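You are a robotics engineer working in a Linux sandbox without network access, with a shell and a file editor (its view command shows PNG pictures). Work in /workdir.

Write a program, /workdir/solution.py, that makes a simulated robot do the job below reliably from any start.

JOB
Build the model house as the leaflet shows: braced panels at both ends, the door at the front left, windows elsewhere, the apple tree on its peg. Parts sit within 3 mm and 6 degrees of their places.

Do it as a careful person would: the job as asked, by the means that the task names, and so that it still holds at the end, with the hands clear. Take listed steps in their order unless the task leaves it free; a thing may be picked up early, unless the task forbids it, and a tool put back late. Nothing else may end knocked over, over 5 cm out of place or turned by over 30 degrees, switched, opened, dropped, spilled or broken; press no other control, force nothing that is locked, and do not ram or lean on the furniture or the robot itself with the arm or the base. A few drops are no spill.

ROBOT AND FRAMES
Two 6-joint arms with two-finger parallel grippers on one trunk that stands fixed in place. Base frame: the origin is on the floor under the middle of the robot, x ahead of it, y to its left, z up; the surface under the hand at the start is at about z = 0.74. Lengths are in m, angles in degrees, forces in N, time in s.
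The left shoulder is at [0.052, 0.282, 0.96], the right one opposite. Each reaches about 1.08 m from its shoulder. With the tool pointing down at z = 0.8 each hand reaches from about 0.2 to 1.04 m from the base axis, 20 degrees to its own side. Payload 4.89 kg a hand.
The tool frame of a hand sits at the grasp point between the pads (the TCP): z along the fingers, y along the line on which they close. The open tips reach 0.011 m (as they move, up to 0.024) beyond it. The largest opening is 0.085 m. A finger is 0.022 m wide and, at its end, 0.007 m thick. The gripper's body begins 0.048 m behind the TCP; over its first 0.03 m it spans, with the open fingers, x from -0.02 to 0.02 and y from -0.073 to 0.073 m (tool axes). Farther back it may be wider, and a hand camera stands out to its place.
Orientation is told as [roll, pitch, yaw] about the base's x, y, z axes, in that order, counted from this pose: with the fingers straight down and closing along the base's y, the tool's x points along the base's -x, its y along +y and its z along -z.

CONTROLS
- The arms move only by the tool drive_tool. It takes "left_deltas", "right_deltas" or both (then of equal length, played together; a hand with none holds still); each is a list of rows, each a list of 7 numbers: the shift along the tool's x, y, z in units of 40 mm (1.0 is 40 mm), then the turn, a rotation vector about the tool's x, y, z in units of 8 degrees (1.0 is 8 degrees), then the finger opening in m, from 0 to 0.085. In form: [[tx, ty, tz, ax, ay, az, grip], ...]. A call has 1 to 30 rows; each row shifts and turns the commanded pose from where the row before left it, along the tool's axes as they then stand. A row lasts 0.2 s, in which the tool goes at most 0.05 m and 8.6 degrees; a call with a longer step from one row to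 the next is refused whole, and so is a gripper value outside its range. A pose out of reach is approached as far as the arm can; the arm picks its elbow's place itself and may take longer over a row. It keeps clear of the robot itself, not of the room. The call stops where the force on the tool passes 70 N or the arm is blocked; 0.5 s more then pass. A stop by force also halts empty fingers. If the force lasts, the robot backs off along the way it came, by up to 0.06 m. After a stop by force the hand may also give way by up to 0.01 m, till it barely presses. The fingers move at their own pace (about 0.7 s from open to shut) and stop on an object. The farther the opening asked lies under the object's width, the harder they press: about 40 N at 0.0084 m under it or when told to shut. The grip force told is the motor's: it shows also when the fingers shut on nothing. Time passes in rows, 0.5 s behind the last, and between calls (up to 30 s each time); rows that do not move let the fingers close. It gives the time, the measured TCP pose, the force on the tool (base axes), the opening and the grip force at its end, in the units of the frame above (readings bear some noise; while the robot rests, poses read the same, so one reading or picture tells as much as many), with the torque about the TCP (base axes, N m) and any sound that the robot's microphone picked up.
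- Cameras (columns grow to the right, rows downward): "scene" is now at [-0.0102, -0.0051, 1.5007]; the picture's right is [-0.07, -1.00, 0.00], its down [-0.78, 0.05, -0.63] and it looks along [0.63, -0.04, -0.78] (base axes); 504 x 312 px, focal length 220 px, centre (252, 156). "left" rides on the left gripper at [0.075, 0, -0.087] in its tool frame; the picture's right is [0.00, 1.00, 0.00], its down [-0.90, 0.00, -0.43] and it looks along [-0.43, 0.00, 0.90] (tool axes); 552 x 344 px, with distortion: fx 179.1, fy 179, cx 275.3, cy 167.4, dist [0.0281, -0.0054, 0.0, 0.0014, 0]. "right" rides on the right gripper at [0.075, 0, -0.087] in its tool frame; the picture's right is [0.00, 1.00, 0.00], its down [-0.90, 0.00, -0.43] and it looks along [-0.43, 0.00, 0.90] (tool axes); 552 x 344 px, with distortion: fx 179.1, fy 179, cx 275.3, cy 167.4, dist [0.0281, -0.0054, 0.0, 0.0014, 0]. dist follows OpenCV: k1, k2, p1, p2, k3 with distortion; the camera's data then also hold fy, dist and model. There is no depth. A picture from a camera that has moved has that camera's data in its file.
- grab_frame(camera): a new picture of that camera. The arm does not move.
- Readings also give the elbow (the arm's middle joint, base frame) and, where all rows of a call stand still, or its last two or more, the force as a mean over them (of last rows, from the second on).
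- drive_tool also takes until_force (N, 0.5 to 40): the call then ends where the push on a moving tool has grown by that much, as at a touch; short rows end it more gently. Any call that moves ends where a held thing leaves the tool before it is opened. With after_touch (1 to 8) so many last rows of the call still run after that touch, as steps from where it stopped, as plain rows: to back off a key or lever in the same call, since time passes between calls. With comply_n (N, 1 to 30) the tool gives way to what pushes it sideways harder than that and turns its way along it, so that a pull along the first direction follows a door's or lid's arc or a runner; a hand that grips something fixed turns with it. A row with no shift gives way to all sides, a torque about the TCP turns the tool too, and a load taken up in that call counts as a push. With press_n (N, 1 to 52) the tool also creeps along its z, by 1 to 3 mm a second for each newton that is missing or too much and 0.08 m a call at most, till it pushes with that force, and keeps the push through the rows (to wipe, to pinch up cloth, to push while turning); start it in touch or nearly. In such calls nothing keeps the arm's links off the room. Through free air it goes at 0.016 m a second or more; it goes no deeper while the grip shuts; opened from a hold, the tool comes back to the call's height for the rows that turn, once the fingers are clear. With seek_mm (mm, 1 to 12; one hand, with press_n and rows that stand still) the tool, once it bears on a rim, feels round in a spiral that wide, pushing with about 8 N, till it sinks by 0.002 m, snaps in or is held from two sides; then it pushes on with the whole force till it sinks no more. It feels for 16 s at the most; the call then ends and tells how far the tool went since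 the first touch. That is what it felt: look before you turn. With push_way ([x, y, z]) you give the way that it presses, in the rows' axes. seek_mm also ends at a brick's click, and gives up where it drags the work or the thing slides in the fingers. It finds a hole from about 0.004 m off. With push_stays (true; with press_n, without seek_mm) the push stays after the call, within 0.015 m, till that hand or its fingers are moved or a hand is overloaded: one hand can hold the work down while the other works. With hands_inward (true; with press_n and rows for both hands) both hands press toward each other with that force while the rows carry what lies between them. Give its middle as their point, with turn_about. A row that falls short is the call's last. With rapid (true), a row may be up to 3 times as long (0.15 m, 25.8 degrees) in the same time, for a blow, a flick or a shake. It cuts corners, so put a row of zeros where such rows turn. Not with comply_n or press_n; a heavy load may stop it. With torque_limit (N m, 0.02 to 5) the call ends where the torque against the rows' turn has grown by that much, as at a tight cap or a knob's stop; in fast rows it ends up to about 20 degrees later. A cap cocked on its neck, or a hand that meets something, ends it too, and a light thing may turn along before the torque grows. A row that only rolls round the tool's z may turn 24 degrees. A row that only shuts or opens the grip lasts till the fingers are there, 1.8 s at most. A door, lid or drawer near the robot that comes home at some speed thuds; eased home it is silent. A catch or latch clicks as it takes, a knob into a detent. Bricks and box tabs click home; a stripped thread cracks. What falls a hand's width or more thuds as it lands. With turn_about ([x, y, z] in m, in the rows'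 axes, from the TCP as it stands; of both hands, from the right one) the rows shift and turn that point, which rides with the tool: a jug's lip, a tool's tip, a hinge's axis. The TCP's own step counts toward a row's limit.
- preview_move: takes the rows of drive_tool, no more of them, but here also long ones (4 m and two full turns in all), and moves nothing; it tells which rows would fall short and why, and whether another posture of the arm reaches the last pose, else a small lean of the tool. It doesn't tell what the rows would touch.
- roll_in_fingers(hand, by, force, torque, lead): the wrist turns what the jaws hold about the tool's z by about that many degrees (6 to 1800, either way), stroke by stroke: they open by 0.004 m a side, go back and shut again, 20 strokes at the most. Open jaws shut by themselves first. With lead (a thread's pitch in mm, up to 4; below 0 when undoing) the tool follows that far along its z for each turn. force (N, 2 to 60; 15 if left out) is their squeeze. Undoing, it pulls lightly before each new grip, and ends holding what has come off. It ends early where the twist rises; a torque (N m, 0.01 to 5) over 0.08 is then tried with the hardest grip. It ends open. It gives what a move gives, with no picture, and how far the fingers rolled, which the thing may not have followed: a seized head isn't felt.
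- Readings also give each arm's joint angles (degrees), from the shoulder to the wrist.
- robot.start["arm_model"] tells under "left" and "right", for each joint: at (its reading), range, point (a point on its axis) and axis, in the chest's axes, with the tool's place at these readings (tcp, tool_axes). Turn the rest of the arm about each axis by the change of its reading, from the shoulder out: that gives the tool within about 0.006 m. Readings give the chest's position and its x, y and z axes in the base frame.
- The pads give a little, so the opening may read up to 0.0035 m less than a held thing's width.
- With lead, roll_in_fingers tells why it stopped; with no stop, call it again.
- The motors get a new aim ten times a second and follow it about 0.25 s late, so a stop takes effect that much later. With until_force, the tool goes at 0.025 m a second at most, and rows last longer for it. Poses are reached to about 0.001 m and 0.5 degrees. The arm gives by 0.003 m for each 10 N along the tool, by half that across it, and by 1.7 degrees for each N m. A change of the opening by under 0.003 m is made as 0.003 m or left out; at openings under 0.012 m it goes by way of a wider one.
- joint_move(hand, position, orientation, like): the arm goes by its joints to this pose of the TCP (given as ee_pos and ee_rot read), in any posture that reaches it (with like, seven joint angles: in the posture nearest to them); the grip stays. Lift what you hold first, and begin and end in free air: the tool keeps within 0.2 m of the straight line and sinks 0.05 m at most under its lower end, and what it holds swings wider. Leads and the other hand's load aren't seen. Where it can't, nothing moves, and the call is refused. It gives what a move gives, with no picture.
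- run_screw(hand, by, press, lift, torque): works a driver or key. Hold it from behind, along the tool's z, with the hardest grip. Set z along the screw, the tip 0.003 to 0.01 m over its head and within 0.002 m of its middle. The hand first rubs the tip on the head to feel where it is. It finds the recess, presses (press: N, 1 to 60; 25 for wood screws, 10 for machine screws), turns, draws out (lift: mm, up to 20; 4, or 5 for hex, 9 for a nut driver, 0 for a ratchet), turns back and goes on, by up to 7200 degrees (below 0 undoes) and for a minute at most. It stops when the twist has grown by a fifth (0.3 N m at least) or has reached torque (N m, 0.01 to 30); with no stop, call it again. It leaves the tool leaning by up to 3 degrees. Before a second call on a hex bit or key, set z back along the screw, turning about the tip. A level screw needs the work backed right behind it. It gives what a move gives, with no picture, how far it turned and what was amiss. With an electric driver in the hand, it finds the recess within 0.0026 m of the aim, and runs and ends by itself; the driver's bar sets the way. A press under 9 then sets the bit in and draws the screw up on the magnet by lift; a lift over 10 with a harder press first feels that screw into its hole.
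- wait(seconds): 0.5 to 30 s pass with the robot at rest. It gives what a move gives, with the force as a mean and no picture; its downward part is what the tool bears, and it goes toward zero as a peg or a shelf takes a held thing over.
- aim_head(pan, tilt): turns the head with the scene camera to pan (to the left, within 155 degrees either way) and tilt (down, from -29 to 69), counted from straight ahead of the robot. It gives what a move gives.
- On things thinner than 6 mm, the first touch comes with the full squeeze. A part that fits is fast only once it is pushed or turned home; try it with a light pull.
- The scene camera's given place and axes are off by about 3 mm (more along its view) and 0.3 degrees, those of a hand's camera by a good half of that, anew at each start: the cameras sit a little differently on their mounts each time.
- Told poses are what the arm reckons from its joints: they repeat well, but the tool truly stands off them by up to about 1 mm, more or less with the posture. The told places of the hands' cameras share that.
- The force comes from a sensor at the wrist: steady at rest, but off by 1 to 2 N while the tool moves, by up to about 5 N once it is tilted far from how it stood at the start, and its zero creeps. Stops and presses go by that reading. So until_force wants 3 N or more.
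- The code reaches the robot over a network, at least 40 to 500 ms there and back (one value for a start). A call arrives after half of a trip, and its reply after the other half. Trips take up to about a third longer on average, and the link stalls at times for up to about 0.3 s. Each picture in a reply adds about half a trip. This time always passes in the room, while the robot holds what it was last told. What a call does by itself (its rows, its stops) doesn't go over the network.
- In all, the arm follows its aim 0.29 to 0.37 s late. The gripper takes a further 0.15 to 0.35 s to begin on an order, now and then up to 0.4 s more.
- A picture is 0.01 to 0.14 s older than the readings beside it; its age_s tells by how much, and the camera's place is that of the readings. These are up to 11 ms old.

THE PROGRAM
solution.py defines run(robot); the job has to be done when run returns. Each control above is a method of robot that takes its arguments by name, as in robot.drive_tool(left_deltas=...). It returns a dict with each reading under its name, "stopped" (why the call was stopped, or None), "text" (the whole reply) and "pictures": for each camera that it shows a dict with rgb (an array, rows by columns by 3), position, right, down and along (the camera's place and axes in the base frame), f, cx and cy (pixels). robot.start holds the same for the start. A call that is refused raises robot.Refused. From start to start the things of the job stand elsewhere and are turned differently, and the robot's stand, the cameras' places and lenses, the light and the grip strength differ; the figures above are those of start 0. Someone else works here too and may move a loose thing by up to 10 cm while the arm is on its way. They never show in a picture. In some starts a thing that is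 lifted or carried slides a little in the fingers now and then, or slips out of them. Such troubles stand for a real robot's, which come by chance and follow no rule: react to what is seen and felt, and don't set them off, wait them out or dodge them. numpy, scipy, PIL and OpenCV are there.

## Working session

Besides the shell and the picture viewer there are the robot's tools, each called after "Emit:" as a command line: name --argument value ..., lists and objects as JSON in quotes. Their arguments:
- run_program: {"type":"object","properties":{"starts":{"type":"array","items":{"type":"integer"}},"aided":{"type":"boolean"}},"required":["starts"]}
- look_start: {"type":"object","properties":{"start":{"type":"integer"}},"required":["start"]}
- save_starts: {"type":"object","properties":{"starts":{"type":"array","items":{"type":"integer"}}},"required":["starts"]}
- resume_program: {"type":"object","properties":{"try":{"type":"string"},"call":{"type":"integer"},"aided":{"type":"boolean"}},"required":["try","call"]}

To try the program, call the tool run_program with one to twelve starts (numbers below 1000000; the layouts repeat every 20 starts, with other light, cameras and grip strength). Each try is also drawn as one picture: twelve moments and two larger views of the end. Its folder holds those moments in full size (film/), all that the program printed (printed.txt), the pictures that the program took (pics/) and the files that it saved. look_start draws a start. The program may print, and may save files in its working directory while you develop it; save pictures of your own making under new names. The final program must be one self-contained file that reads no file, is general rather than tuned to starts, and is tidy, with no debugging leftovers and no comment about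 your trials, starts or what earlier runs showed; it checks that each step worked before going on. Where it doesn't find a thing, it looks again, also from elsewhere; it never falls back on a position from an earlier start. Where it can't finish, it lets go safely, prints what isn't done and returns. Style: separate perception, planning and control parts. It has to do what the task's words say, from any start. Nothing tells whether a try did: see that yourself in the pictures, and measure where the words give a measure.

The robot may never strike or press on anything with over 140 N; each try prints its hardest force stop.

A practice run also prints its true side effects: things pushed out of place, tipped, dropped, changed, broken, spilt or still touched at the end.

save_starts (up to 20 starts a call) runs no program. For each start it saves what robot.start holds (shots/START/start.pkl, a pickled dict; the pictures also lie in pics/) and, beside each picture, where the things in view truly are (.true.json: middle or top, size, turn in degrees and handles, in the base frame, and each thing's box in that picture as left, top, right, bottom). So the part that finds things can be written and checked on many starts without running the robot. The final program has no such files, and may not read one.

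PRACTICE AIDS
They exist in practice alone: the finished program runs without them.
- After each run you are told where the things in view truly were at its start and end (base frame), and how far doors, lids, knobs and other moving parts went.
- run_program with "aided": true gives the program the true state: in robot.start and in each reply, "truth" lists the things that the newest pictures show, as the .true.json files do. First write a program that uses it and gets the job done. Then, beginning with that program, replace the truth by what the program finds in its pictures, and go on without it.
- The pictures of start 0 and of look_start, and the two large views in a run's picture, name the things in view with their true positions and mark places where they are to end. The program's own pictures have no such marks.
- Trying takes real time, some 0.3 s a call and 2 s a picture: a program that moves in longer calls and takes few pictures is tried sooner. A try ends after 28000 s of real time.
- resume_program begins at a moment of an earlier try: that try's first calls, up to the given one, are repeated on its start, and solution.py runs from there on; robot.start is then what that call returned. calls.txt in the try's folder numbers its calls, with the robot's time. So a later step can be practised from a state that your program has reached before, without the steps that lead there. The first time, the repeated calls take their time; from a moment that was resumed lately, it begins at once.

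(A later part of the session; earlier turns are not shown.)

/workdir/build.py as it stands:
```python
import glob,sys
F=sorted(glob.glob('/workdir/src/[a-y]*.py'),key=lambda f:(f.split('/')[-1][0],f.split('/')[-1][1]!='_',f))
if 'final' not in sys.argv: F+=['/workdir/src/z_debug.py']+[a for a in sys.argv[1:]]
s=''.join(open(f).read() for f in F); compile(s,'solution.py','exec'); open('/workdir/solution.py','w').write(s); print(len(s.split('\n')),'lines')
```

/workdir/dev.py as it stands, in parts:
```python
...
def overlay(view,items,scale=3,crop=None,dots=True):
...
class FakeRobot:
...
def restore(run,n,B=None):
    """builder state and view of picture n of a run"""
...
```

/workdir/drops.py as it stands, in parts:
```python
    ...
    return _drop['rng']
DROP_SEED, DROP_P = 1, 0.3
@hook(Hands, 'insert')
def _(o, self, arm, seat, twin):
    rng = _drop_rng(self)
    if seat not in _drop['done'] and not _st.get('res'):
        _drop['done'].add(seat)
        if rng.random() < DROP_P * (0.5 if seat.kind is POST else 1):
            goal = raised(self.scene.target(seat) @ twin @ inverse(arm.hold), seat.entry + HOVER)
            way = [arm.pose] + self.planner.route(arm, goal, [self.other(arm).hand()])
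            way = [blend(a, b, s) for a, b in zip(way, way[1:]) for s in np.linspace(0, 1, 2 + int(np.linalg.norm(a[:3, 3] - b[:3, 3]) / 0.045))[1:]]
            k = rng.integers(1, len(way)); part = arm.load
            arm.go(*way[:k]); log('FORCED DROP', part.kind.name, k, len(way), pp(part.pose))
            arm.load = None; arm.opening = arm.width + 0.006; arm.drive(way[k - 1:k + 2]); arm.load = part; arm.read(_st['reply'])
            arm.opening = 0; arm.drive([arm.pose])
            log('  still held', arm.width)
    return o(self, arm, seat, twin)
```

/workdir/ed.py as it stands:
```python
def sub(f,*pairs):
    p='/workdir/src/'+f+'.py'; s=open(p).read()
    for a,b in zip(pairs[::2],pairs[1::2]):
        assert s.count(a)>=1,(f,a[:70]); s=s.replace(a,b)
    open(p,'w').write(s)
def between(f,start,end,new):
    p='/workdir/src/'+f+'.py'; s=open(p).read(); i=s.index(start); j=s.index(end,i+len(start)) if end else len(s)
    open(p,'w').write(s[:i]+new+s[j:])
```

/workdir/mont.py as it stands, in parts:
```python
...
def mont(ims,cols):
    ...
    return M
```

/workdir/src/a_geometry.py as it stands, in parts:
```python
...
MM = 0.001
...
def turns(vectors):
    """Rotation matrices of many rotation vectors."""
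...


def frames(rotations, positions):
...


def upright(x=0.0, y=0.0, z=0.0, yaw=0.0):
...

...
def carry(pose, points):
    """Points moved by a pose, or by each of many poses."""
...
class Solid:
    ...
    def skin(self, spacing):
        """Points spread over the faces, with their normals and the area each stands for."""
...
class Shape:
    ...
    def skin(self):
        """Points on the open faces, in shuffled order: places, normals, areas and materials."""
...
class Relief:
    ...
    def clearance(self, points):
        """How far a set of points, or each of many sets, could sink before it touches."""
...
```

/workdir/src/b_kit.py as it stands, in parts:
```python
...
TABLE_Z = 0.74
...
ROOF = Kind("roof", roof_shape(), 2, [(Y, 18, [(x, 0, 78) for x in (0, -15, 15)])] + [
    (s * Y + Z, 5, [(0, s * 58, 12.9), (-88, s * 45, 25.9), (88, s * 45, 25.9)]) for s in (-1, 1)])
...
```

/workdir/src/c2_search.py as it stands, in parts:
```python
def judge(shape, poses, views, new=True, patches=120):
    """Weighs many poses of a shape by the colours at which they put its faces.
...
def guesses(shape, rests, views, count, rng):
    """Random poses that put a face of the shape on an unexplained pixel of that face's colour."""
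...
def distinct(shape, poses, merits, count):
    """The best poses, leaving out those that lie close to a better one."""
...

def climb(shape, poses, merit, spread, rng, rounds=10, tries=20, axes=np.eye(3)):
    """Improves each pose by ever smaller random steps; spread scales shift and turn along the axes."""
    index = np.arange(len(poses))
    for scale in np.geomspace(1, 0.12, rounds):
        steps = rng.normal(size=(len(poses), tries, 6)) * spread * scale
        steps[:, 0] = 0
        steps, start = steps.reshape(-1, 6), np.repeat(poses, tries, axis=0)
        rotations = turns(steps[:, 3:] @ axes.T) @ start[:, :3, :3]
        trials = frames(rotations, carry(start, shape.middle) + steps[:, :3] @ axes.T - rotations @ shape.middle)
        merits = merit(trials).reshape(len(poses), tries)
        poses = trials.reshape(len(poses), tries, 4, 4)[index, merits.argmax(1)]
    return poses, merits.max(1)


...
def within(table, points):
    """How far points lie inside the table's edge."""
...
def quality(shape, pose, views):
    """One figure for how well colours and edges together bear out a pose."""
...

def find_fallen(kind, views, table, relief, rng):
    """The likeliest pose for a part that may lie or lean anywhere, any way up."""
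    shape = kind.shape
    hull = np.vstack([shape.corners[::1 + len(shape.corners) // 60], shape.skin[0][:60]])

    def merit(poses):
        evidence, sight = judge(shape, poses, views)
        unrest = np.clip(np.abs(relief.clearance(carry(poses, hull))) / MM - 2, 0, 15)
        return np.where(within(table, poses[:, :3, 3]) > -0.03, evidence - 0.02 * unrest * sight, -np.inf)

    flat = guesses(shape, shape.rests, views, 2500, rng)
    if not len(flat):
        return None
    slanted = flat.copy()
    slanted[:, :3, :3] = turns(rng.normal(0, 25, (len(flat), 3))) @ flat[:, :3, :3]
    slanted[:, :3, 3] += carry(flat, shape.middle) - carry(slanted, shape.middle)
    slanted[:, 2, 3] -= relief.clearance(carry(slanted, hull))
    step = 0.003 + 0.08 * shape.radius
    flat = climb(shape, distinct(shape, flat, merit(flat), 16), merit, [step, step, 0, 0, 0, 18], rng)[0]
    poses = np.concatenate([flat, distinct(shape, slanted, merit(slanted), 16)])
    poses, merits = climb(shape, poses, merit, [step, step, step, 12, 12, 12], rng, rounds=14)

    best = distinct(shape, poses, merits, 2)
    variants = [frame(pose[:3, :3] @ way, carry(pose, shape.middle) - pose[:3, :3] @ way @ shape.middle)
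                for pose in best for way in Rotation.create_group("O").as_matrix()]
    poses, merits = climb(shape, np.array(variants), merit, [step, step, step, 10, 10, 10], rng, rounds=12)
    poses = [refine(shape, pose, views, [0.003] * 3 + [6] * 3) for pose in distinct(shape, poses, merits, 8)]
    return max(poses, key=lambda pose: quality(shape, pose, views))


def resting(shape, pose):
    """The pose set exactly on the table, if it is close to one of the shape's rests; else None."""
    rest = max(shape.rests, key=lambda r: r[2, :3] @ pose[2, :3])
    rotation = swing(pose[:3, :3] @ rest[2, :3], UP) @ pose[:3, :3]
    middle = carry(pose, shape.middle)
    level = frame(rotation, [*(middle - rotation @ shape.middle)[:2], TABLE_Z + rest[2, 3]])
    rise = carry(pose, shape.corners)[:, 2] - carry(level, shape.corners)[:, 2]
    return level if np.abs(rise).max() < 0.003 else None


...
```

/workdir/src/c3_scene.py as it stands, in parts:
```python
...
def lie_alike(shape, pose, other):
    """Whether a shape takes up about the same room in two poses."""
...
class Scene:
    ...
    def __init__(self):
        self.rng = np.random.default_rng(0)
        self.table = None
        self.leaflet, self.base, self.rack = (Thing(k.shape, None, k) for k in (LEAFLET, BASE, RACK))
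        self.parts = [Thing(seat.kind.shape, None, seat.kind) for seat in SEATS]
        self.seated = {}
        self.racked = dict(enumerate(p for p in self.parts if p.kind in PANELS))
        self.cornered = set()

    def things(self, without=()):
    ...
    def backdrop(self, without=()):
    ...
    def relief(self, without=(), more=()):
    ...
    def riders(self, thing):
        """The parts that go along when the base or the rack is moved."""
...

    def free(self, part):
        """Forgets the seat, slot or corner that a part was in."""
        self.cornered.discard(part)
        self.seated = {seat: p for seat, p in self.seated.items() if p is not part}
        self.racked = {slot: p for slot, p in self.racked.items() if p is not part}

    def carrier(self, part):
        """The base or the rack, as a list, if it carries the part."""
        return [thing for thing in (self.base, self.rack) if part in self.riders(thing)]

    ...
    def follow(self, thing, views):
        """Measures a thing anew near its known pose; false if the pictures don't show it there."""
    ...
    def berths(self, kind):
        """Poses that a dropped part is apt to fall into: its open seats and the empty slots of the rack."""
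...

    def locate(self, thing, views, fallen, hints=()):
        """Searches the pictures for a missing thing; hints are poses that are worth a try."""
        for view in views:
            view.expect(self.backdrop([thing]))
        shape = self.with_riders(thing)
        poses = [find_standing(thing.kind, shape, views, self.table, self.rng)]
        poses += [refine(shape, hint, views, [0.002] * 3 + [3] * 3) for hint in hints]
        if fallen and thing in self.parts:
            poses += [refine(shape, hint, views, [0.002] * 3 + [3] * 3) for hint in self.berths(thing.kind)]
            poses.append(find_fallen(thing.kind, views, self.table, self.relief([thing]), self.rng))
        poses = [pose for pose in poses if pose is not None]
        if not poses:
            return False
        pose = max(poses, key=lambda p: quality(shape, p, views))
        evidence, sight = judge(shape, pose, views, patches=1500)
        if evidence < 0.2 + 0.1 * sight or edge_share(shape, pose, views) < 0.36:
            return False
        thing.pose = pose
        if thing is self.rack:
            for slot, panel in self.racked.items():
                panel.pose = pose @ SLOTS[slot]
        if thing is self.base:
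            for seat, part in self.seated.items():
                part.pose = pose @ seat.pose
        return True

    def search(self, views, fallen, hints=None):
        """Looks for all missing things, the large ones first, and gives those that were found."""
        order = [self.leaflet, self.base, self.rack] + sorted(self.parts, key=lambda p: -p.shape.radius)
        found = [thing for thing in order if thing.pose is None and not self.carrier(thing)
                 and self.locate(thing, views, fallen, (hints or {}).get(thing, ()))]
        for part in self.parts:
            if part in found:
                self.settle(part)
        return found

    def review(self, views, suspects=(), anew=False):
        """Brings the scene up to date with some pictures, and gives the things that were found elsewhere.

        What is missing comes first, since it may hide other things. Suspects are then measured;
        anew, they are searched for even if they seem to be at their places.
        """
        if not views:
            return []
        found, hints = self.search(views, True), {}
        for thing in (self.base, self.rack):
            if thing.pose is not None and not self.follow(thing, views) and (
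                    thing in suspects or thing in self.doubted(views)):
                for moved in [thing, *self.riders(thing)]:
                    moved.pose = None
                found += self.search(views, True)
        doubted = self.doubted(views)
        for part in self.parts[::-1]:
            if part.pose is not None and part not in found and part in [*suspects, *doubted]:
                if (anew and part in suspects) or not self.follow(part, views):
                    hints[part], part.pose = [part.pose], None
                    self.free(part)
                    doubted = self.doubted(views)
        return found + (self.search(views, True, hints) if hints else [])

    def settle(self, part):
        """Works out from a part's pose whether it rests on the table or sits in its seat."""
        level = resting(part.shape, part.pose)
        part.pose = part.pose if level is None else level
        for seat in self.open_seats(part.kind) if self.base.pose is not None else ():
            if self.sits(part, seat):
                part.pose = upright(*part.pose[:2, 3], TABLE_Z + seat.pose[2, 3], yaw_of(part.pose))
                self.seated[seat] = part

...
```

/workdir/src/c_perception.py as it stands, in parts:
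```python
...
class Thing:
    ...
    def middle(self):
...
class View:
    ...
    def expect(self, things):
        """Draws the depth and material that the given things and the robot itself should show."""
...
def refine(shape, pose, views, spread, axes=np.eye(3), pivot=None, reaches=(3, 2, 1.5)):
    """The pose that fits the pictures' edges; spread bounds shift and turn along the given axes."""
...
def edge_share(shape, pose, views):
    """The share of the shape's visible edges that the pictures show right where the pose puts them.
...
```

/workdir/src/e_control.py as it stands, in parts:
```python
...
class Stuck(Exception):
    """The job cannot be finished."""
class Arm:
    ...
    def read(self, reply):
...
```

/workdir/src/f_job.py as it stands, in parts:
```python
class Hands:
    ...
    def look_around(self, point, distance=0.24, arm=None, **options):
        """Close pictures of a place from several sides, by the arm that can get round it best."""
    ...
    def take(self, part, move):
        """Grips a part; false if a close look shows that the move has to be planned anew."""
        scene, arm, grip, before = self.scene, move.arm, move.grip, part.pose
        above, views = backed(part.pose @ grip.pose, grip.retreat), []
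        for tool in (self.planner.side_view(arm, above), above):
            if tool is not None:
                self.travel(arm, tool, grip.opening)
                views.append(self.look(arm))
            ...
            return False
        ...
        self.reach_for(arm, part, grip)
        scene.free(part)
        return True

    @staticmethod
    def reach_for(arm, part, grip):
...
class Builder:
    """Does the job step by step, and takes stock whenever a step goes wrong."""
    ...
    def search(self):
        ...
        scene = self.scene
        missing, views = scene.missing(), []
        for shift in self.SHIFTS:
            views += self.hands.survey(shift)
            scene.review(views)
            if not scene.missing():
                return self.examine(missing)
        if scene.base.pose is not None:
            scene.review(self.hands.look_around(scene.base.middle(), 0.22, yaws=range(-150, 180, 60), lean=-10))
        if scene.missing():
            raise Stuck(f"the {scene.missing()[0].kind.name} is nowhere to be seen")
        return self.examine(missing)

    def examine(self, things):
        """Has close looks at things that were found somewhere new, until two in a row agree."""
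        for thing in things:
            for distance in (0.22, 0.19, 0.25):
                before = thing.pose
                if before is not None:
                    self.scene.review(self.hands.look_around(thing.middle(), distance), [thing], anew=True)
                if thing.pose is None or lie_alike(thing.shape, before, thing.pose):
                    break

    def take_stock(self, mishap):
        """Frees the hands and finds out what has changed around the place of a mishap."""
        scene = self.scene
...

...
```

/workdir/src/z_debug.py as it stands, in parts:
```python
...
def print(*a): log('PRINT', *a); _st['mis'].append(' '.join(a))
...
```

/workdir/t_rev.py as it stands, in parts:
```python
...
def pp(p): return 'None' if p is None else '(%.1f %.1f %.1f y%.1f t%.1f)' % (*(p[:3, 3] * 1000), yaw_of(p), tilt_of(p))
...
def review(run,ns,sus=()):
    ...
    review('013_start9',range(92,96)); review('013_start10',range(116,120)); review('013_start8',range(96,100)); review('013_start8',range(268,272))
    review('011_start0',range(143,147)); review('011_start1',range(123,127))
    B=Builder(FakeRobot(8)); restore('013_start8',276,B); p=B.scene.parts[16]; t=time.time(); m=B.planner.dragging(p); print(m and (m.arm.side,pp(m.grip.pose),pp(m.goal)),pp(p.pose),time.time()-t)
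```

View /workdir/v/a.png

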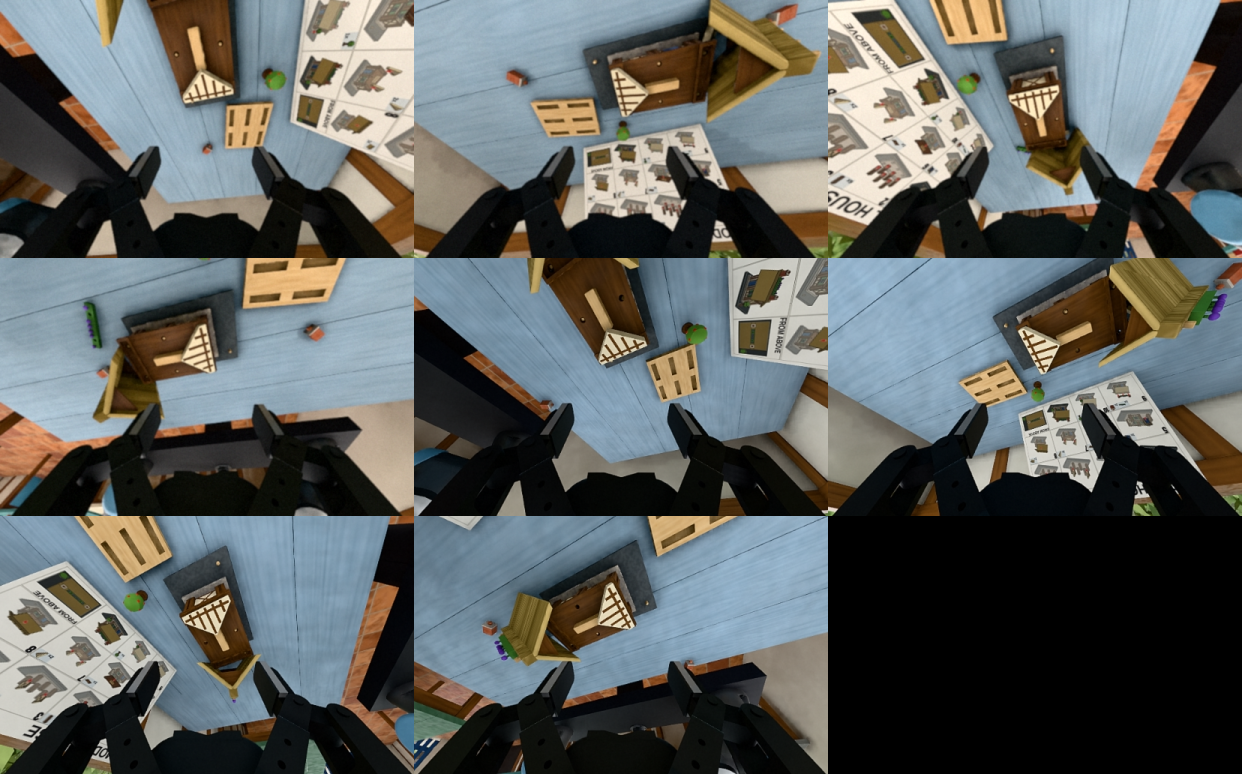

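```bash
cd /workdir; python - <<'E'
from ed import *
between('c2_search','''def find_fallen(''','''def resting(''','''def turned_about(shape, poses, rotations):
    """Poses of a shape, each turned about its middle."""
    rotations = rotations @ poses[:, :3, :3]
    return frames(rotations, carry(poses, shape.middle) - rotations @ shape.middle)


def find_fallen(shape, views, table, relief, rng):
    """The likeliest pose for a part that may lie or lean anywhere, any way up."""
    hull = np.vstack([shape.corners[::1 + len(shape.corners) // 60], shape.skin[0][:60]])
    step = 0.003 + 0.08 * shape.radius

    def merit(poses):
        evidence, sight = judge(shape, poses, views)
        points = carry(poses, hull)
        unrest = np.clip(np.abs(relief.clearance(points)) / MM - 2, 0, 15)
        sunk = np.maximum(TABLE_Z - 0.003 - points[..., 2].min(-1), 0) / MM
        return np.where(within(table, poses[:, :3, 3]) > -0.03, evidence - 0.02 * (unrest + sunk) * sight, -np.inf)

    def lowered(poses):
        poses[:, 2, 3] -= relief.clearance(carry(poses, hull))
        return poses

    def promising(poses, count):
        return distinct(shape, poses, merit(poses), count)

    flat = guesses(shape, shape.rests, views, 2500, rng)
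    if not len(flat):
        return None
    slanted = lowered(turned_about(shape, flat, turns(rng.normal(0, 25, (len(flat), 3)))))
    poses = np.concatenate([climb(shape, promising(flat, 16), merit, [step, step, 0, 0, 0, 18], rng)[0],
                            promising(slanted, 16)])
    poses, merits = climb(shape, poses, merit, [step, step, step, 12, 12, 12], rng, rounds=14)

    quarter_turns = Rotation.create_group("O").as_matrix()
    for _ in range(2):
        best = distinct(shape, poses, merits, 4)
        tumbled = turned_about(shape, np.repeat(best, 1000, 0), Rotation.random(1000 * len(best), rng).as_matrix())
        tumbled[:, :3, 3] += rng.normal(0, step, (len(tumbled), 3))
        alike = [turned_about(shape, pose[None], pose[:3, :3] @ quarter_turns @ pose[:3, :3].T) for pose in best[:2]]
        poses = np.concatenate([best, promising(tumbled, 16), promising(lowered(tumbled), 8), *alike])
        poses, merits = climb(shape, poses, merit, [step, step, step, 10, 10, 10], rng, rounds=12)
    poses = [refine(shape, pose, views, [0.003] * 3 + [6] * 3, reaches=(4, 3, 2, 1.5))
             for pose in distinct(shape, poses, merits, 8)]
    return max(poses, key=lambda pose: quality(shape, pose, views))


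''')
sub('c2_search','''        rotations = turns(steps[:, 3:] @ axes.T) @ start[:, :3, :3]
        trials = frames(rotations, carry(start, shape.middle) + steps[:, :3] @ axes.T - rotations @ shape.middle)
''','''        trials = turned_about(shape, start, turns(steps[:, 3:]))
        trials[:, :3, 3] += steps[:, :3]
''','rounds=10, tries=20, axes=np.eye(3)):','rounds=10, tries=20):','spread scales shift and turn along the axes.','spread scales their shifts and turns.')
s=open('src/c2_search.py').read(); i=s.index('def turned_about'); j=s.index('def find_fallen'); blk=s[i:j]; s=s[:i]+s[j:]; s=s.replace('def climb(',blk+'def climb('); open('src/c2_search.py','w').write(s)
sub('c3_scene','find_fallen(thing.kind, views','find_fallen(shape, views',
'''        poses = [pose for pose in poses if pose is not None]
''','''        poses = [p for p in poses if p is not None and carry(p, shape.corners)[:, 2].min() > TABLE_Z - 0.005]
''')
E
cat > t_roof.py <<'E'
from t_rev import *
for run,ns in (('011_start0',range(143,147)),('011_start1',range(123,127)),('011_start1',range(127,131)),('011_start0',range(147,151))):
    B=Builder(FakeRobot(0)); restore(run,ns[0],B); s=B.scene; V=[restore(run,n) for n in ns]
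    for k in (15,16,17,18): s.parts[k].pose=None
    r=s.parts[15]; [v.expect(s.backdrop()) for v in V]
    for seed in range(4):
        t=time.time(); p=find_fallen(r.shape,V,s.table,s.relief(),np.random.default_rng(seed)); print(run,ns[0],pp(p),np.array(judge(r.shape,p,V,patches=1500)),'e%.2f'%edge_share(r.shape,p,V),'%.0fs'%(time.time()-t))
E
python t_roof.py
```

```text
011_start0 143 (556.6 166.4 865.3 y-35.0 t117.2) [0.23 1.38] e0.16 5s
011_start0 143 (559.8 195.5 855.0 y-85.8 t143.7) [0.15 1.28] e0.17 5s
011_start0 143 (568.9 104.7 838.8 y-68.8 t60.0) [0.34 1.44] e0.29 5s
011_start0 143 (559.7 196.0 854.6 y-85.8 t143.7) [0.16 1.28] e0.17 5s
011_start1 123 (649.6 91.0 809.9 y127.7 t122.5) [0.93 2.23] e0.20 5s
011_start1 123 (620.1 90.6 813.0 y-55.9 t132.3) [0.91 1.94] e0.14 5s
011_start1 123 (641.7 95.2 811.9 y157.8 t140.1) [0.8  2.51] e0.24 4s
011_start1 123 (626.3 82.4 817.9 y147.2 t148.1) [0.85 2.3 ] e0.23 5s
011_start1 127 (619.1 -39.8 823.0 y85.1 t54.6) [1.55 2.34] e0.19 6s
011_start1 127 (660.1 -9.7 873.0 y164.6 t100.5) [1.71 2.37] e0.09 5s
011_start1 127 (623.8 -21.3 803.6 y-121.4 t37.0) [1.78 2.87] e0.10 6s
011_start1 127 (634.9 -24.1 810.4 y-118.2 t40.8) [1.66 2.73] e0.12 5s
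011_start0 147 (594.2 98.8 825.1 y-73.5 t55.3) [2.88 3.01] e0.84 5s
011_start0 147 (594.2 98.7 825.1 y-73.5 t55.2) [2.88 3.01] e0.83 5s
011_start0 147 (594.3 98.9 825.3 y106.6 t55.5) [2.9  2.98] e0.86 5s
011_start0 147 (595.0 98.3 824.9 y107.2 t54.4) [2.92 3.02] e0.68 5s
```

```bash
cd /workdir; cat > t_roof2.py <<'E'
from t_rev import *
def setup(run,ns):
    B=Builder(FakeRobot(0)); restore(run,ns[0],B); s=B.scene; V=[restore(run,n) for n in ns]
    for k in (15,16,17,18): s.parts[k].pose=None
    [v.expect(s.backdrop()) for v in V]; return s,V
s,V=setup('011_start0',range(147,151)); sh=ROOF.shape
p=find_fallen(sh,V,s.table,s.relief(),np.random.default_rng(0))
s,V=setup('011_start0',range(143,147))
print([np.array(judge(sh,p,[v],patches=1500)) for v in V],edge_share(sh,p,V), s.relief().clearance(carry(p,sh.cloud)))
ims=[overlay(v,[(sh,p)],1,None) for v in V[1:]]
s,V=setup('011_start1',range(127,131))
ims+=[np.uint8(v.rgb[:,:,::-1]) for v in V[:3]]
cv2.imwrite('v/a.png',mont(ims,2))
E
python t_roof2.py
```

```text
[array([-0.02,  0.02], dtype=float32), array([0.05, 0.51], dtype=float32), array([0.05, 0.33], dtype=float32), array([0.02, 0.31], dtype=float32)] 0.11601822998366862 -0.0026402026452556626
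```

View /workdir/v/a.png

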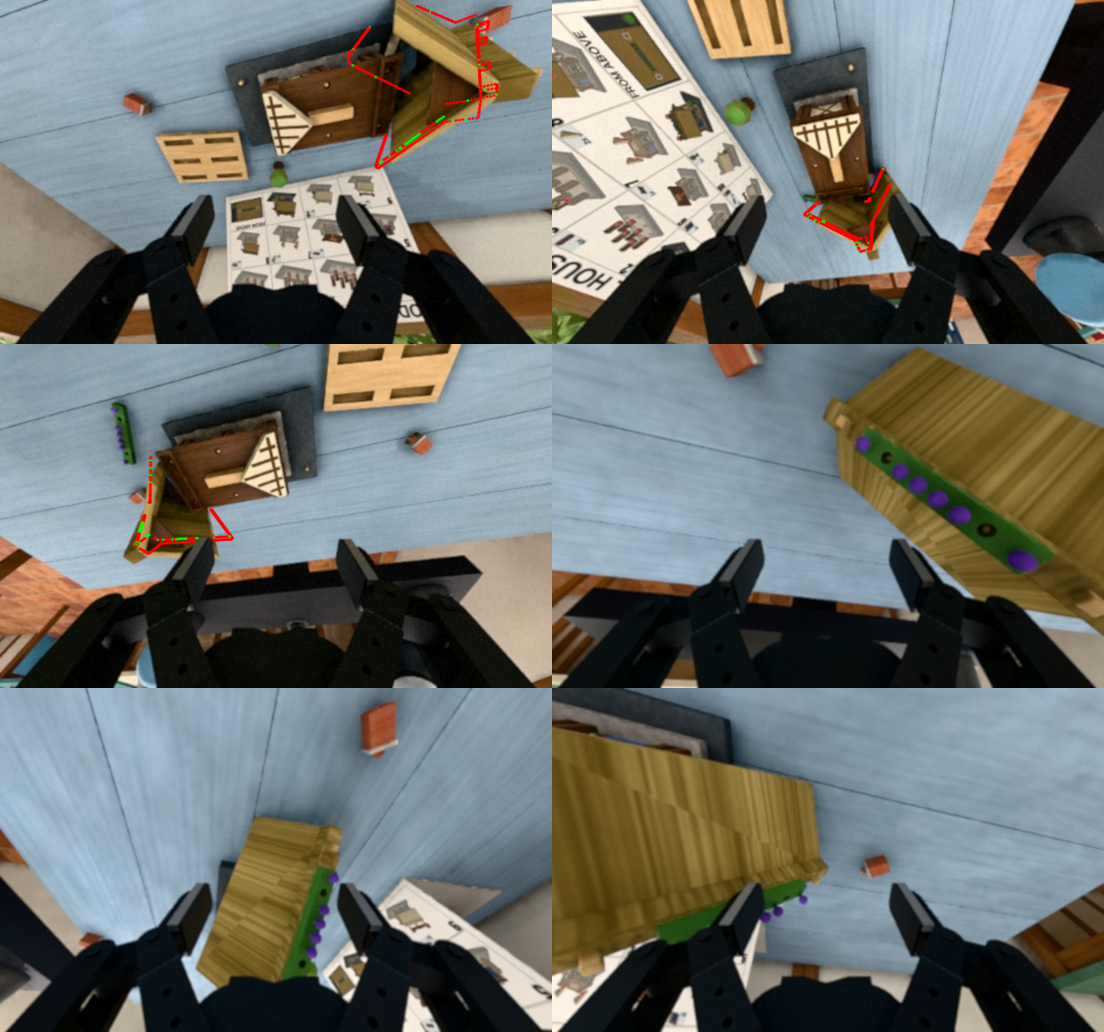

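```bash
cd /workdir; python - <<'E'
from ed import *
sub('c3_scene',
'''        self.cornered = set()
''','''        self.cornered, self.last_seen = set(), {}
''',
'''    def carrier(self, part):''','''    def forget(self, thing):
        """Counts a thing as missing, with all that it carries."""
        self.last_seen[thing] = thing.pose
        self.seated = {seat: p for seat, p in self.seated.items() if p is not thing}
        self.racked = {slot: p for slot, p in self.racked.items() if p is not thing}
        for gone in [thing, *self.riders(thing)]:
            gone.pose = None

    def carrier(self, part):''',
'''    def free(self, part):
        """Forgets the seat, slot or corner that a part was in."""
        self.cornered.discard(part)
''','''    def free(self, part):
        """Takes a part off the lists of seats and slots."""
''',
'''        self.last_seen[thing] = thing.pose
        self.seated = {seat: p for seat, p in self.seated.items() if p is not thing}
        self.racked = {slot: p for slot, p in self.racked.items() if p is not thing}
''','''        self.last_seen[thing] = thing.pose
        self.free(thing)
''',
'''    def locate(self, thing, views, fallen, hints=()):
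        """Searches the pictures for a missing thing; hints are poses that are worth a try."""
''','''    def locate(self, thing, views, fallen):
        """Searches the pictures for a missing thing; a fallen one need not stand upright."""
''',
'''        poses += [refine(shape, hint, views, [0.002] * 3 + [3] * 3) for hint in hints]
        if fallen and thing in self.parts:
            poses += [refine(shape, hint, views, [0.002] * 3 + [3] * 3) for hint in self.berths(thing.kind)]
''','''        hints = [self.last_seen[thing]] if thing in self.last_seen else []
        if thing not in self.parts:
            poses += [refine(shape, hint, views, [0.002, 0.002, 0, 0, 0, 1]) for hint in hints]
        elif fallen:
            poses += [refine(shape, hint, views, [0.002] * 3 + [3] * 3) for hint in hints + self.berths(thing.kind)]
''',
'''    def search(self, views, fallen, hints=None):''','''    def search(self, views, fallen=True):''',
'''        found = [thing for thing in order if thing.pose is None and not self.carrier(thing)
                 and self.locate(thing, views, fallen, (hints or {}).get(thing, ()))]
        for part in self.parts:
            if part in found:
                self.settle(part)
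''','''        found = [thing for thing in order
                 if thing.pose is None and not self.carrier(thing) and self.locate(thing, views, fallen)]
        for part in self.parts:
            if part in found:
                self.settle(part)
''')
between('c3_scene','''    def review(self''','''    def settle(self''','''    def review(self, views, suspects=()):
        """Brings the scene up to date with some pictures, and gives the things that had to be searched for.

        What is missing comes first, since it may hide other things; suspects are measured in any case.
        """
        if not views:
            return []
        found = self.search(views)
        for thing in (self.base, self.rack):
            if thing.pose is not None and not self.follow(thing, views) and (
                    thing in suspects or thing in self.doubted(views)):
                self.forget(thing)
                found += self.search(views)
        doubted, missing = self.doubted(views), self.missing()
        for part in self.parts[::-1]:
            if part.pose is not None and part not in found and part in [*suspects, *doubted]:
                if not self.follow(part, views):
                    self.forget(part)
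                    doubted = self.doubted(views)
        return found + (self.search(views) if self.missing() != missing else [])

''')
between('f_job','''    def examine(self''','''    def take_stock''','''    def examine(self, things):
        """Searches anew in close pictures for things that were found somewhere else, until two results agree."""
        scene = self.scene
        for thing in (thing for thing in things if thing.pose is not None):
            for distance in (0.22, 0.19, 0.25):
                before, middle = thing.pose, thing.middle()
                scene.forget(thing)
                scene.review(self.hands.look_around(middle, distance))
                if thing.pose is None or lie_alike(thing.shape, before, thing.pose):
                    break

''')
sub('f_job','''        scene.free(part)
        return True
''','''        scene.free(part)
        scene.cornered.discard(part)
        return True
''','''            scene.review(views)
            if not scene.missing():
                return self.examine(missing)
        if scene.base.pose is not None:
            scene.review(self.hands.look_around(scene.base.middle(), 0.22, yaws=range(-150, 180, 60), lean=-10))
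        if scene.missing():
            raise Stuck(f"the {scene.missing()[0].kind.name} is nowhere to be seen")
        return self.examine(missing)
''','''            found += scene.review(views)
            if not scene.missing():
                return self.examine(found)
        if scene.base.pose is not None:
            views = self.hands.look_around(scene.base.middle(), 0.22, yaws=range(-150, 180, 60), lean=-10)
            found += scene.review(views)
        if scene.missing():
            raise Stuck(f"the {scene.missing()[0].kind.name} is nowhere to be seen")
        return self.examine(found)
''','''        missing, views = scene.missing(), []
''','''        found, views = [], []
''')
E
python t_rev.py 2>&1 | cut -c1-260
sed -i 's/DROP_SEED, DROP_P = 1, 0.3/DROP_SEED, DROP_P = 2, 0.35/; s/k = rng.integers(1, len(way))/k = max(rng.integers(1, len(way), 2))/' drops.py; python build.py drops.py
```

```text
013_start9 95 [('loft floor', '(530.6 -73.1 842.3 y-91.8 t7.0)', 'TRUE [0.8 0.1 0.4] t7', 'e0.90', array([4.44, 5.85], dtype=float32))] missing [] 12 7s
013_start10 119 [('window panel', '(896.4 -374.9 747.6 y106.8 t15.1)', 'TRUE [-0.2  0.2 -0.2] t15', 'e0.83', array([1.28, 2.7 ], dtype=float32))] missing [] 10 7s
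013_start8 99 [('braced panel', '(699.6 -353.8 785.2 y70.9 t91.5)', 'TRUE [ 0.  -1.  -0.4] t90', 'e0.63', array([1.38, 3.49], dtype=float32))] missing [] 7 6s
013_start8 271 [('ridge strip', '(510.0 -94.8 740.0 y107.2 t0.0)', '', 'e0.63', array([2.04, 3.51], dtype=float32))] missing [] 16 7s
011_start0 146 [('roof', '(580.8 107.3 831.3 y-77.2 t62.9)', '', 'e0.42', array([0.46, 1.58], dtype=float32)), ('gable', '(617.4 -68.4 851.2 y-90.1 t72.0)', 'TRUE [-1.3  0.5 -0.6] t71', 'e0.95', array([1.64, 3.41], dtype=float32)), ('ridge strip', '(688.5 212.
011_start1 126 [('gable', '(615.4 -219.3 853.5 y-90.6 t70.9)', 'TRUE [ 0.2 -0.3 -0.4] t71', 'e0.97', array([1.48, 3.4 ], dtype=float32)), ('chimney', '(245.3 -325.8 751.0 y156.5 t87.7)', '', 'e0.75', array([1.09, 1.71], dtype=float32)), ('chimney', '(665.0 208
('right', '(512.3 -98.6 788.3 y0.0 t180.0)', '(470.6 -95.0 740.0 y-72.4 t0.0)') (510.6 -95.0 740.0 y-72.4 t0.0) 0.03859853744506836
2316 lines
```

Emit:
run_program --starts '[11,12,13,14]' --aided true

```text
start 11: the program ran to its end; ended at 1915 s after 831 calls; force stops 0; side effects: none; picture: runs/014_start11/film.png
truly, at the start (base frame, m): slate base middle [0.523, -0.064, 0.755], turned 7.0 degrees; grooved post middle [0.552, -0.587, 0.783], turned 89.0 degrees; grooved post middle [0.527, -0.34, 0.783], turned -113.0 degrees; grooved post middle [0.83, -0.378, 0.783], turned 44.0 degrees; grooved post middle [0.768, -0.418, 0.783], turned -97.0 degrees; grooved post middle [0.516, -0.197, 0.783], turned 2.0 degrees; grooved post middle [0.581, -0.285, 0.783], turned -120.0 degrees; braced panel middle [0.686, -0.315, 0.779], turned -92.0 degrees; braced panel middle [0.738, -0.227, 0.779], turned -92.0 degrees; window panel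 middle [0.736, -0.317, 0.779], turned -92.0 degrees; window panel middle [0.636, -0.314, 0.779], turned -92.0 degrees; window panel middle [0.688, -0.225, 0.779], turned -92.0 degrees; door panel middle [0.638, -0.224, 0.779], turned -92.0 degrees; loft floor middle [0.559, 0.201, 0.752], turned 69.0 degrees; gable middle [0.486, -0.396, 0.771], turned -109.0 degrees; gable middle [0.579, -0.523, 0.771], turned -72.0 degrees
truly, at the end (base frame, m): slate base middle [0.523, -0.064, 0.755], turned 7.0 degrees; grooved post middle [0.51, -0.104, 0.801], turned -172.0 degrees; grooved post middle [0.576, -0.019, 0.801], turned -82.0 degrees; grooved post middle [0.586, -0.094, 0.801], turned 96.0 degrees; grooved post middle [0.435, -0.114, 0.801], turned -83.0 degrees; grooved post middle [0.425, -0.038, 0.801], turned 8.0 degrees; braced panel middle [0.581, -0.056, 0.803], turned 98.0 degrees; braced panel middle [0.43, -0.076, 0.803], turned -82.0 degrees; window panel middle [0.548, -0.098, 0.803], turned -172.0 degrees; door panel middle [0.472, -0.109, 0.803], turned 7.0 degrees; loft floor middle [0.505, -0.066, 0.849], turned 8.0 degrees; gable middle [0.581, -0.056, 0.874], turned 8.0 degrees; gable middle [0.429, -0.077, 0.874], turned 8.0 degrees; thatched roof middle [0.505, -0.066, 0.889], turned -172.0 degrees; chimney middle [0.428, -0.077, 0.948], turned 8.0 degrees; chimney middle [0.582, -0.056, 0.948], turned -81.0 degrees
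7 mishaps; ['The house is built.'] seated 20 real 1636

start 12: the program ran to its end; ended at 1491 s after 629 calls; force stops 0; side effects: none; picture: runs/014_start12/film.png
truly, at the start (base frame, m): slate base middle [0.56, -0.148, 0.755], turned 88.0 degrees; grooved post middle [0.506, -0.327, 0.783], turned -104.0 degrees; grooved post middle [0.669, -0.604, 0.783], turned 62.0 degrees; grooved post middle [0.588, -0.354, 0.783], turned -146.0 degrees; grooved post middle [0.459, -0.315, 0.783], turned 130.0 degrees; grooved post middle [0.936, -0.41, 0.783], turned -137.0 degrees; grooved post middle [0.89, -0.529, 0.783], turned -10.0 degrees; braced panel middle [0.715, -0.45, 0.779], turned -90.0 degrees; braced panel middle [0.765, -0.36, 0.779], turned -90.0 degrees; window panel middle [0.765, -0.45, 0.779], turned -90.0 degrees; window panel middle [0.665, -0.45, 0.779], turned -90.0 degrees; window panel middle [0.715, -0.36, 0.779], turned -90.0 degrees; door panel middle [0.665, -0.36, 0.779], turned -90.0 degrees; loft floor middle [0.506, 0.135, 0.752], turned 2.0 degrees; gable middle [0.531, -0.555, 0.771], turned -89.0 degrees; gable middle [0.754, -0.541, 0.771], turned -114.0 degrees
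truly, at the end (base frame, m): slate base middle [0.56, -0.148, 0.755], turned 88.0 degrees; grooved post middle [0.518, -0.24, 0.801], turned -92.0 degrees; grooved post middle [0.524, -0.088, 0.801], turned -92.0 degrees; grooved post middle [0.521, -0.164, 0.801], turned 178.0 degrees; grooved post middle [0.594, -0.243, 0.801], turned -92.0 degrees; grooved post middle [0.6, -0.091, 0.801], turned -3.0 degrees; braced panel middle [0.562, -0.089, 0.803], turned -2.0 degrees; braced panel middle [0.557, -0.241, 0.803], turned -2.0 degrees; window panel middle [0.522, -0.126, 0.803], turned -92.0 degrees; window panel middle [0.519, -0.202, 0.803], turned -92.0 degrees; loft floor middle [0.56, -0.164, 0.849], turned -92.0 degrees; gable middle [0.556, -0.24, 0.874], turned -92.0 degrees; thatched roof middle [0.559, -0.164, 0.889], turned -92.0 degrees; chimney middle [0.562, -0.086, 0.948], turned -92.0 degrees; chimney middle [0.556, -0.243, 0.948], turned -2.0 degrees; iris strip middle [0.559, -0.165, 0.94], turned 88.0 degrees
4 mishaps; ['The house is built.'] seated 20 real 1242

start 13: the program ran to its end; ended at 2028 s after 816 calls; force stops 0; side effects: none; picture: runs/014_start13/film.png
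truly, at the start (base frame, m): slate base middle [0.456, -0.064, 0.755], turned 173.0 degrees; grooved post middle [0.459, -0.239, 0.783], turned 28.0 degrees; grooved post middle [0.871, -0.358, 0.783], turned 108.0 degrees; grooved post middle [0.793, -0.393, 0.783], turned -126.0 degrees; grooved post middle [0.551, -0.234, 0.783], turned -167.0 degrees; grooved post middle [0.512, -0.529, 0.783], turned -32.0 degrees; grooved post middle [0.508, -0.264, 0.783], turned -84.0 degrees; braced panel middle [0.671, -0.368, 0.779], turned -96.0 degrees; braced panel middle [0.729, -0.284, 0.779], turned -96.0 degrees; window panel middle [0.72, -0.373, 0.779], turned -96.0 degrees; window panel middle [0.621, -0.363, 0.779], turned -96.0 degrees; window panel middle [0.679, -0.279, 0.779], turned -96.0 degrees; door panel middle [0.63, -0.274, 0.779], turned -96.0 degrees; loft floor middle [0.429, 0.158, 0.752], turned -102.0 degrees; gable middle [0.434, -0.417, 0.771], turned -99.0 degrees; gable middle [0.601, -0.477, 0.771], turned -94.0 degrees
truly, at the end (base frame, m): slate base middle [0.448, -0.081, 0.755], turned 180.0 degrees; grooved post middle [0.542, -0.119, 0.801], turned 90.0 degrees; grooved post middle [0.39, -0.042, 0.801], turned 180.0 degrees; grooved post middle [0.466, -0.119, 0.801], turned 180.0 degrees; grooved post middle [0.39, -0.118, 0.801], turned -90.0 degrees; braced panel middle [0.39, -0.08, 0.803], turned -90.0 degrees; window panel middle [0.428, -0.118, 0.803], turned 0.0 degrees; window panel middle [0.504, -0.119, 0.803], turned 0.0 degrees; loft floor middle [0.467, -0.081, 0.849], turned 179.0 degrees; thatched roof middle [0.467, -0.08, 0.889], turned 179.0 degrees; chimney middle [0.389, -0.079, 0.948], turned 90.0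 degrees; chimney middle [0.544, -0.081, 0.948], turned 90.0 degrees; iris strip middle [0.467, -0.08, 0.94], turned 179.0 degrees; apple tree middle [0.339, -0.027, 0.794], turned 155.0 degrees
10 mishaps; ['The house is built.'] seated 20 real 1689

start 14: the program ran to its end; ended at 2301 s after 883 calls; force stops 0; side effects: none; picture: runs/014_start14/film.png
truly, at the start (base frame, m): slate base middle [0.615, -0.002, 0.755], turned -90.0 degrees; grooved post middle [0.508, -0.216, 0.783], turned 93.0 degrees; grooved post middle [0.613, -0.406, 0.783], turned -179.0 degrees; grooved post middle [0.718, -0.436, 0.783], turned -136.0 degrees; grooved post middle [0.446, -0.106, 0.783], turned -177.0 degrees; grooved post middle [0.457, -0.392, 0.783], turned 73.0 degrees; grooved post middle [0.538, -0.171, 0.783], turned -49.0 degrees; braced panel middle [0.693, -0.294, 0.779], turned -85.0 degrees; braced panel middle [0.735, -0.2, 0.779], turned -85.0 degrees; window panel middle [0.743, -0.29, 0.779], turned -85.0 degrees; window panel middle [0.643, -0.299, 0.779], turned -85.0 degrees; window panel middle [0.685, -0.205, 0.779], turned -85.0 degrees; door panel middle [0.635, -0.209, 0.779], turned -85.0 degrees; loft floor middle [0.52, 0.218, 0.752], turned -174.0 degrees; gable middle [0.487, -0.333, 0.771], turned -95.0 degrees; gable middle [0.828, -0.395, 0.771], turned -61.0 degrees
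truly, at the end (base frame, m): slate base middle [0.666, 0.068, 0.755], turned -90.0 degrees; grooved post middle [0.704, 0.009, 0.801], turned 90.0 degrees; grooved post middle [0.628, 0.161, 0.801], turned -91.0 degrees; grooved post middle [0.628, 0.01, 0.801], turned -90.0 degrees; grooved post middle [0.628, 0.086, 0.801], turned 90.0 degrees; braced panel middle [0.666, 0.01, 0.803], turned -1.0 degrees; window panel middle [0.628, 0.048, 0.803], turned -90.0 degrees; door panel middle [0.628, 0.124, 0.803], turned -90.0 degrees; loft floor middle [0.667, 0.085, 0.849], turned -90.0 degrees; gable middle [0.667, 0.009, 0.874], turned -90.0 degrees; thatched roof middle [0.667, 0.084, 0.889], turned -90.0 degrees; chimney middle [0.667, 0.007, 0.948], turned 0.0 degrees; chimney middle [0.667, 0.163, 0.948], turned -180.0 degrees; iris strip middle [0.667, 0.084, 0.94], turned 90.0 degrees; apple tree middle [0.613, -0.043, 0.794], turned -123.0 degrees
10 mishaps; ['The house is built.'] seated 20 real 1909
```

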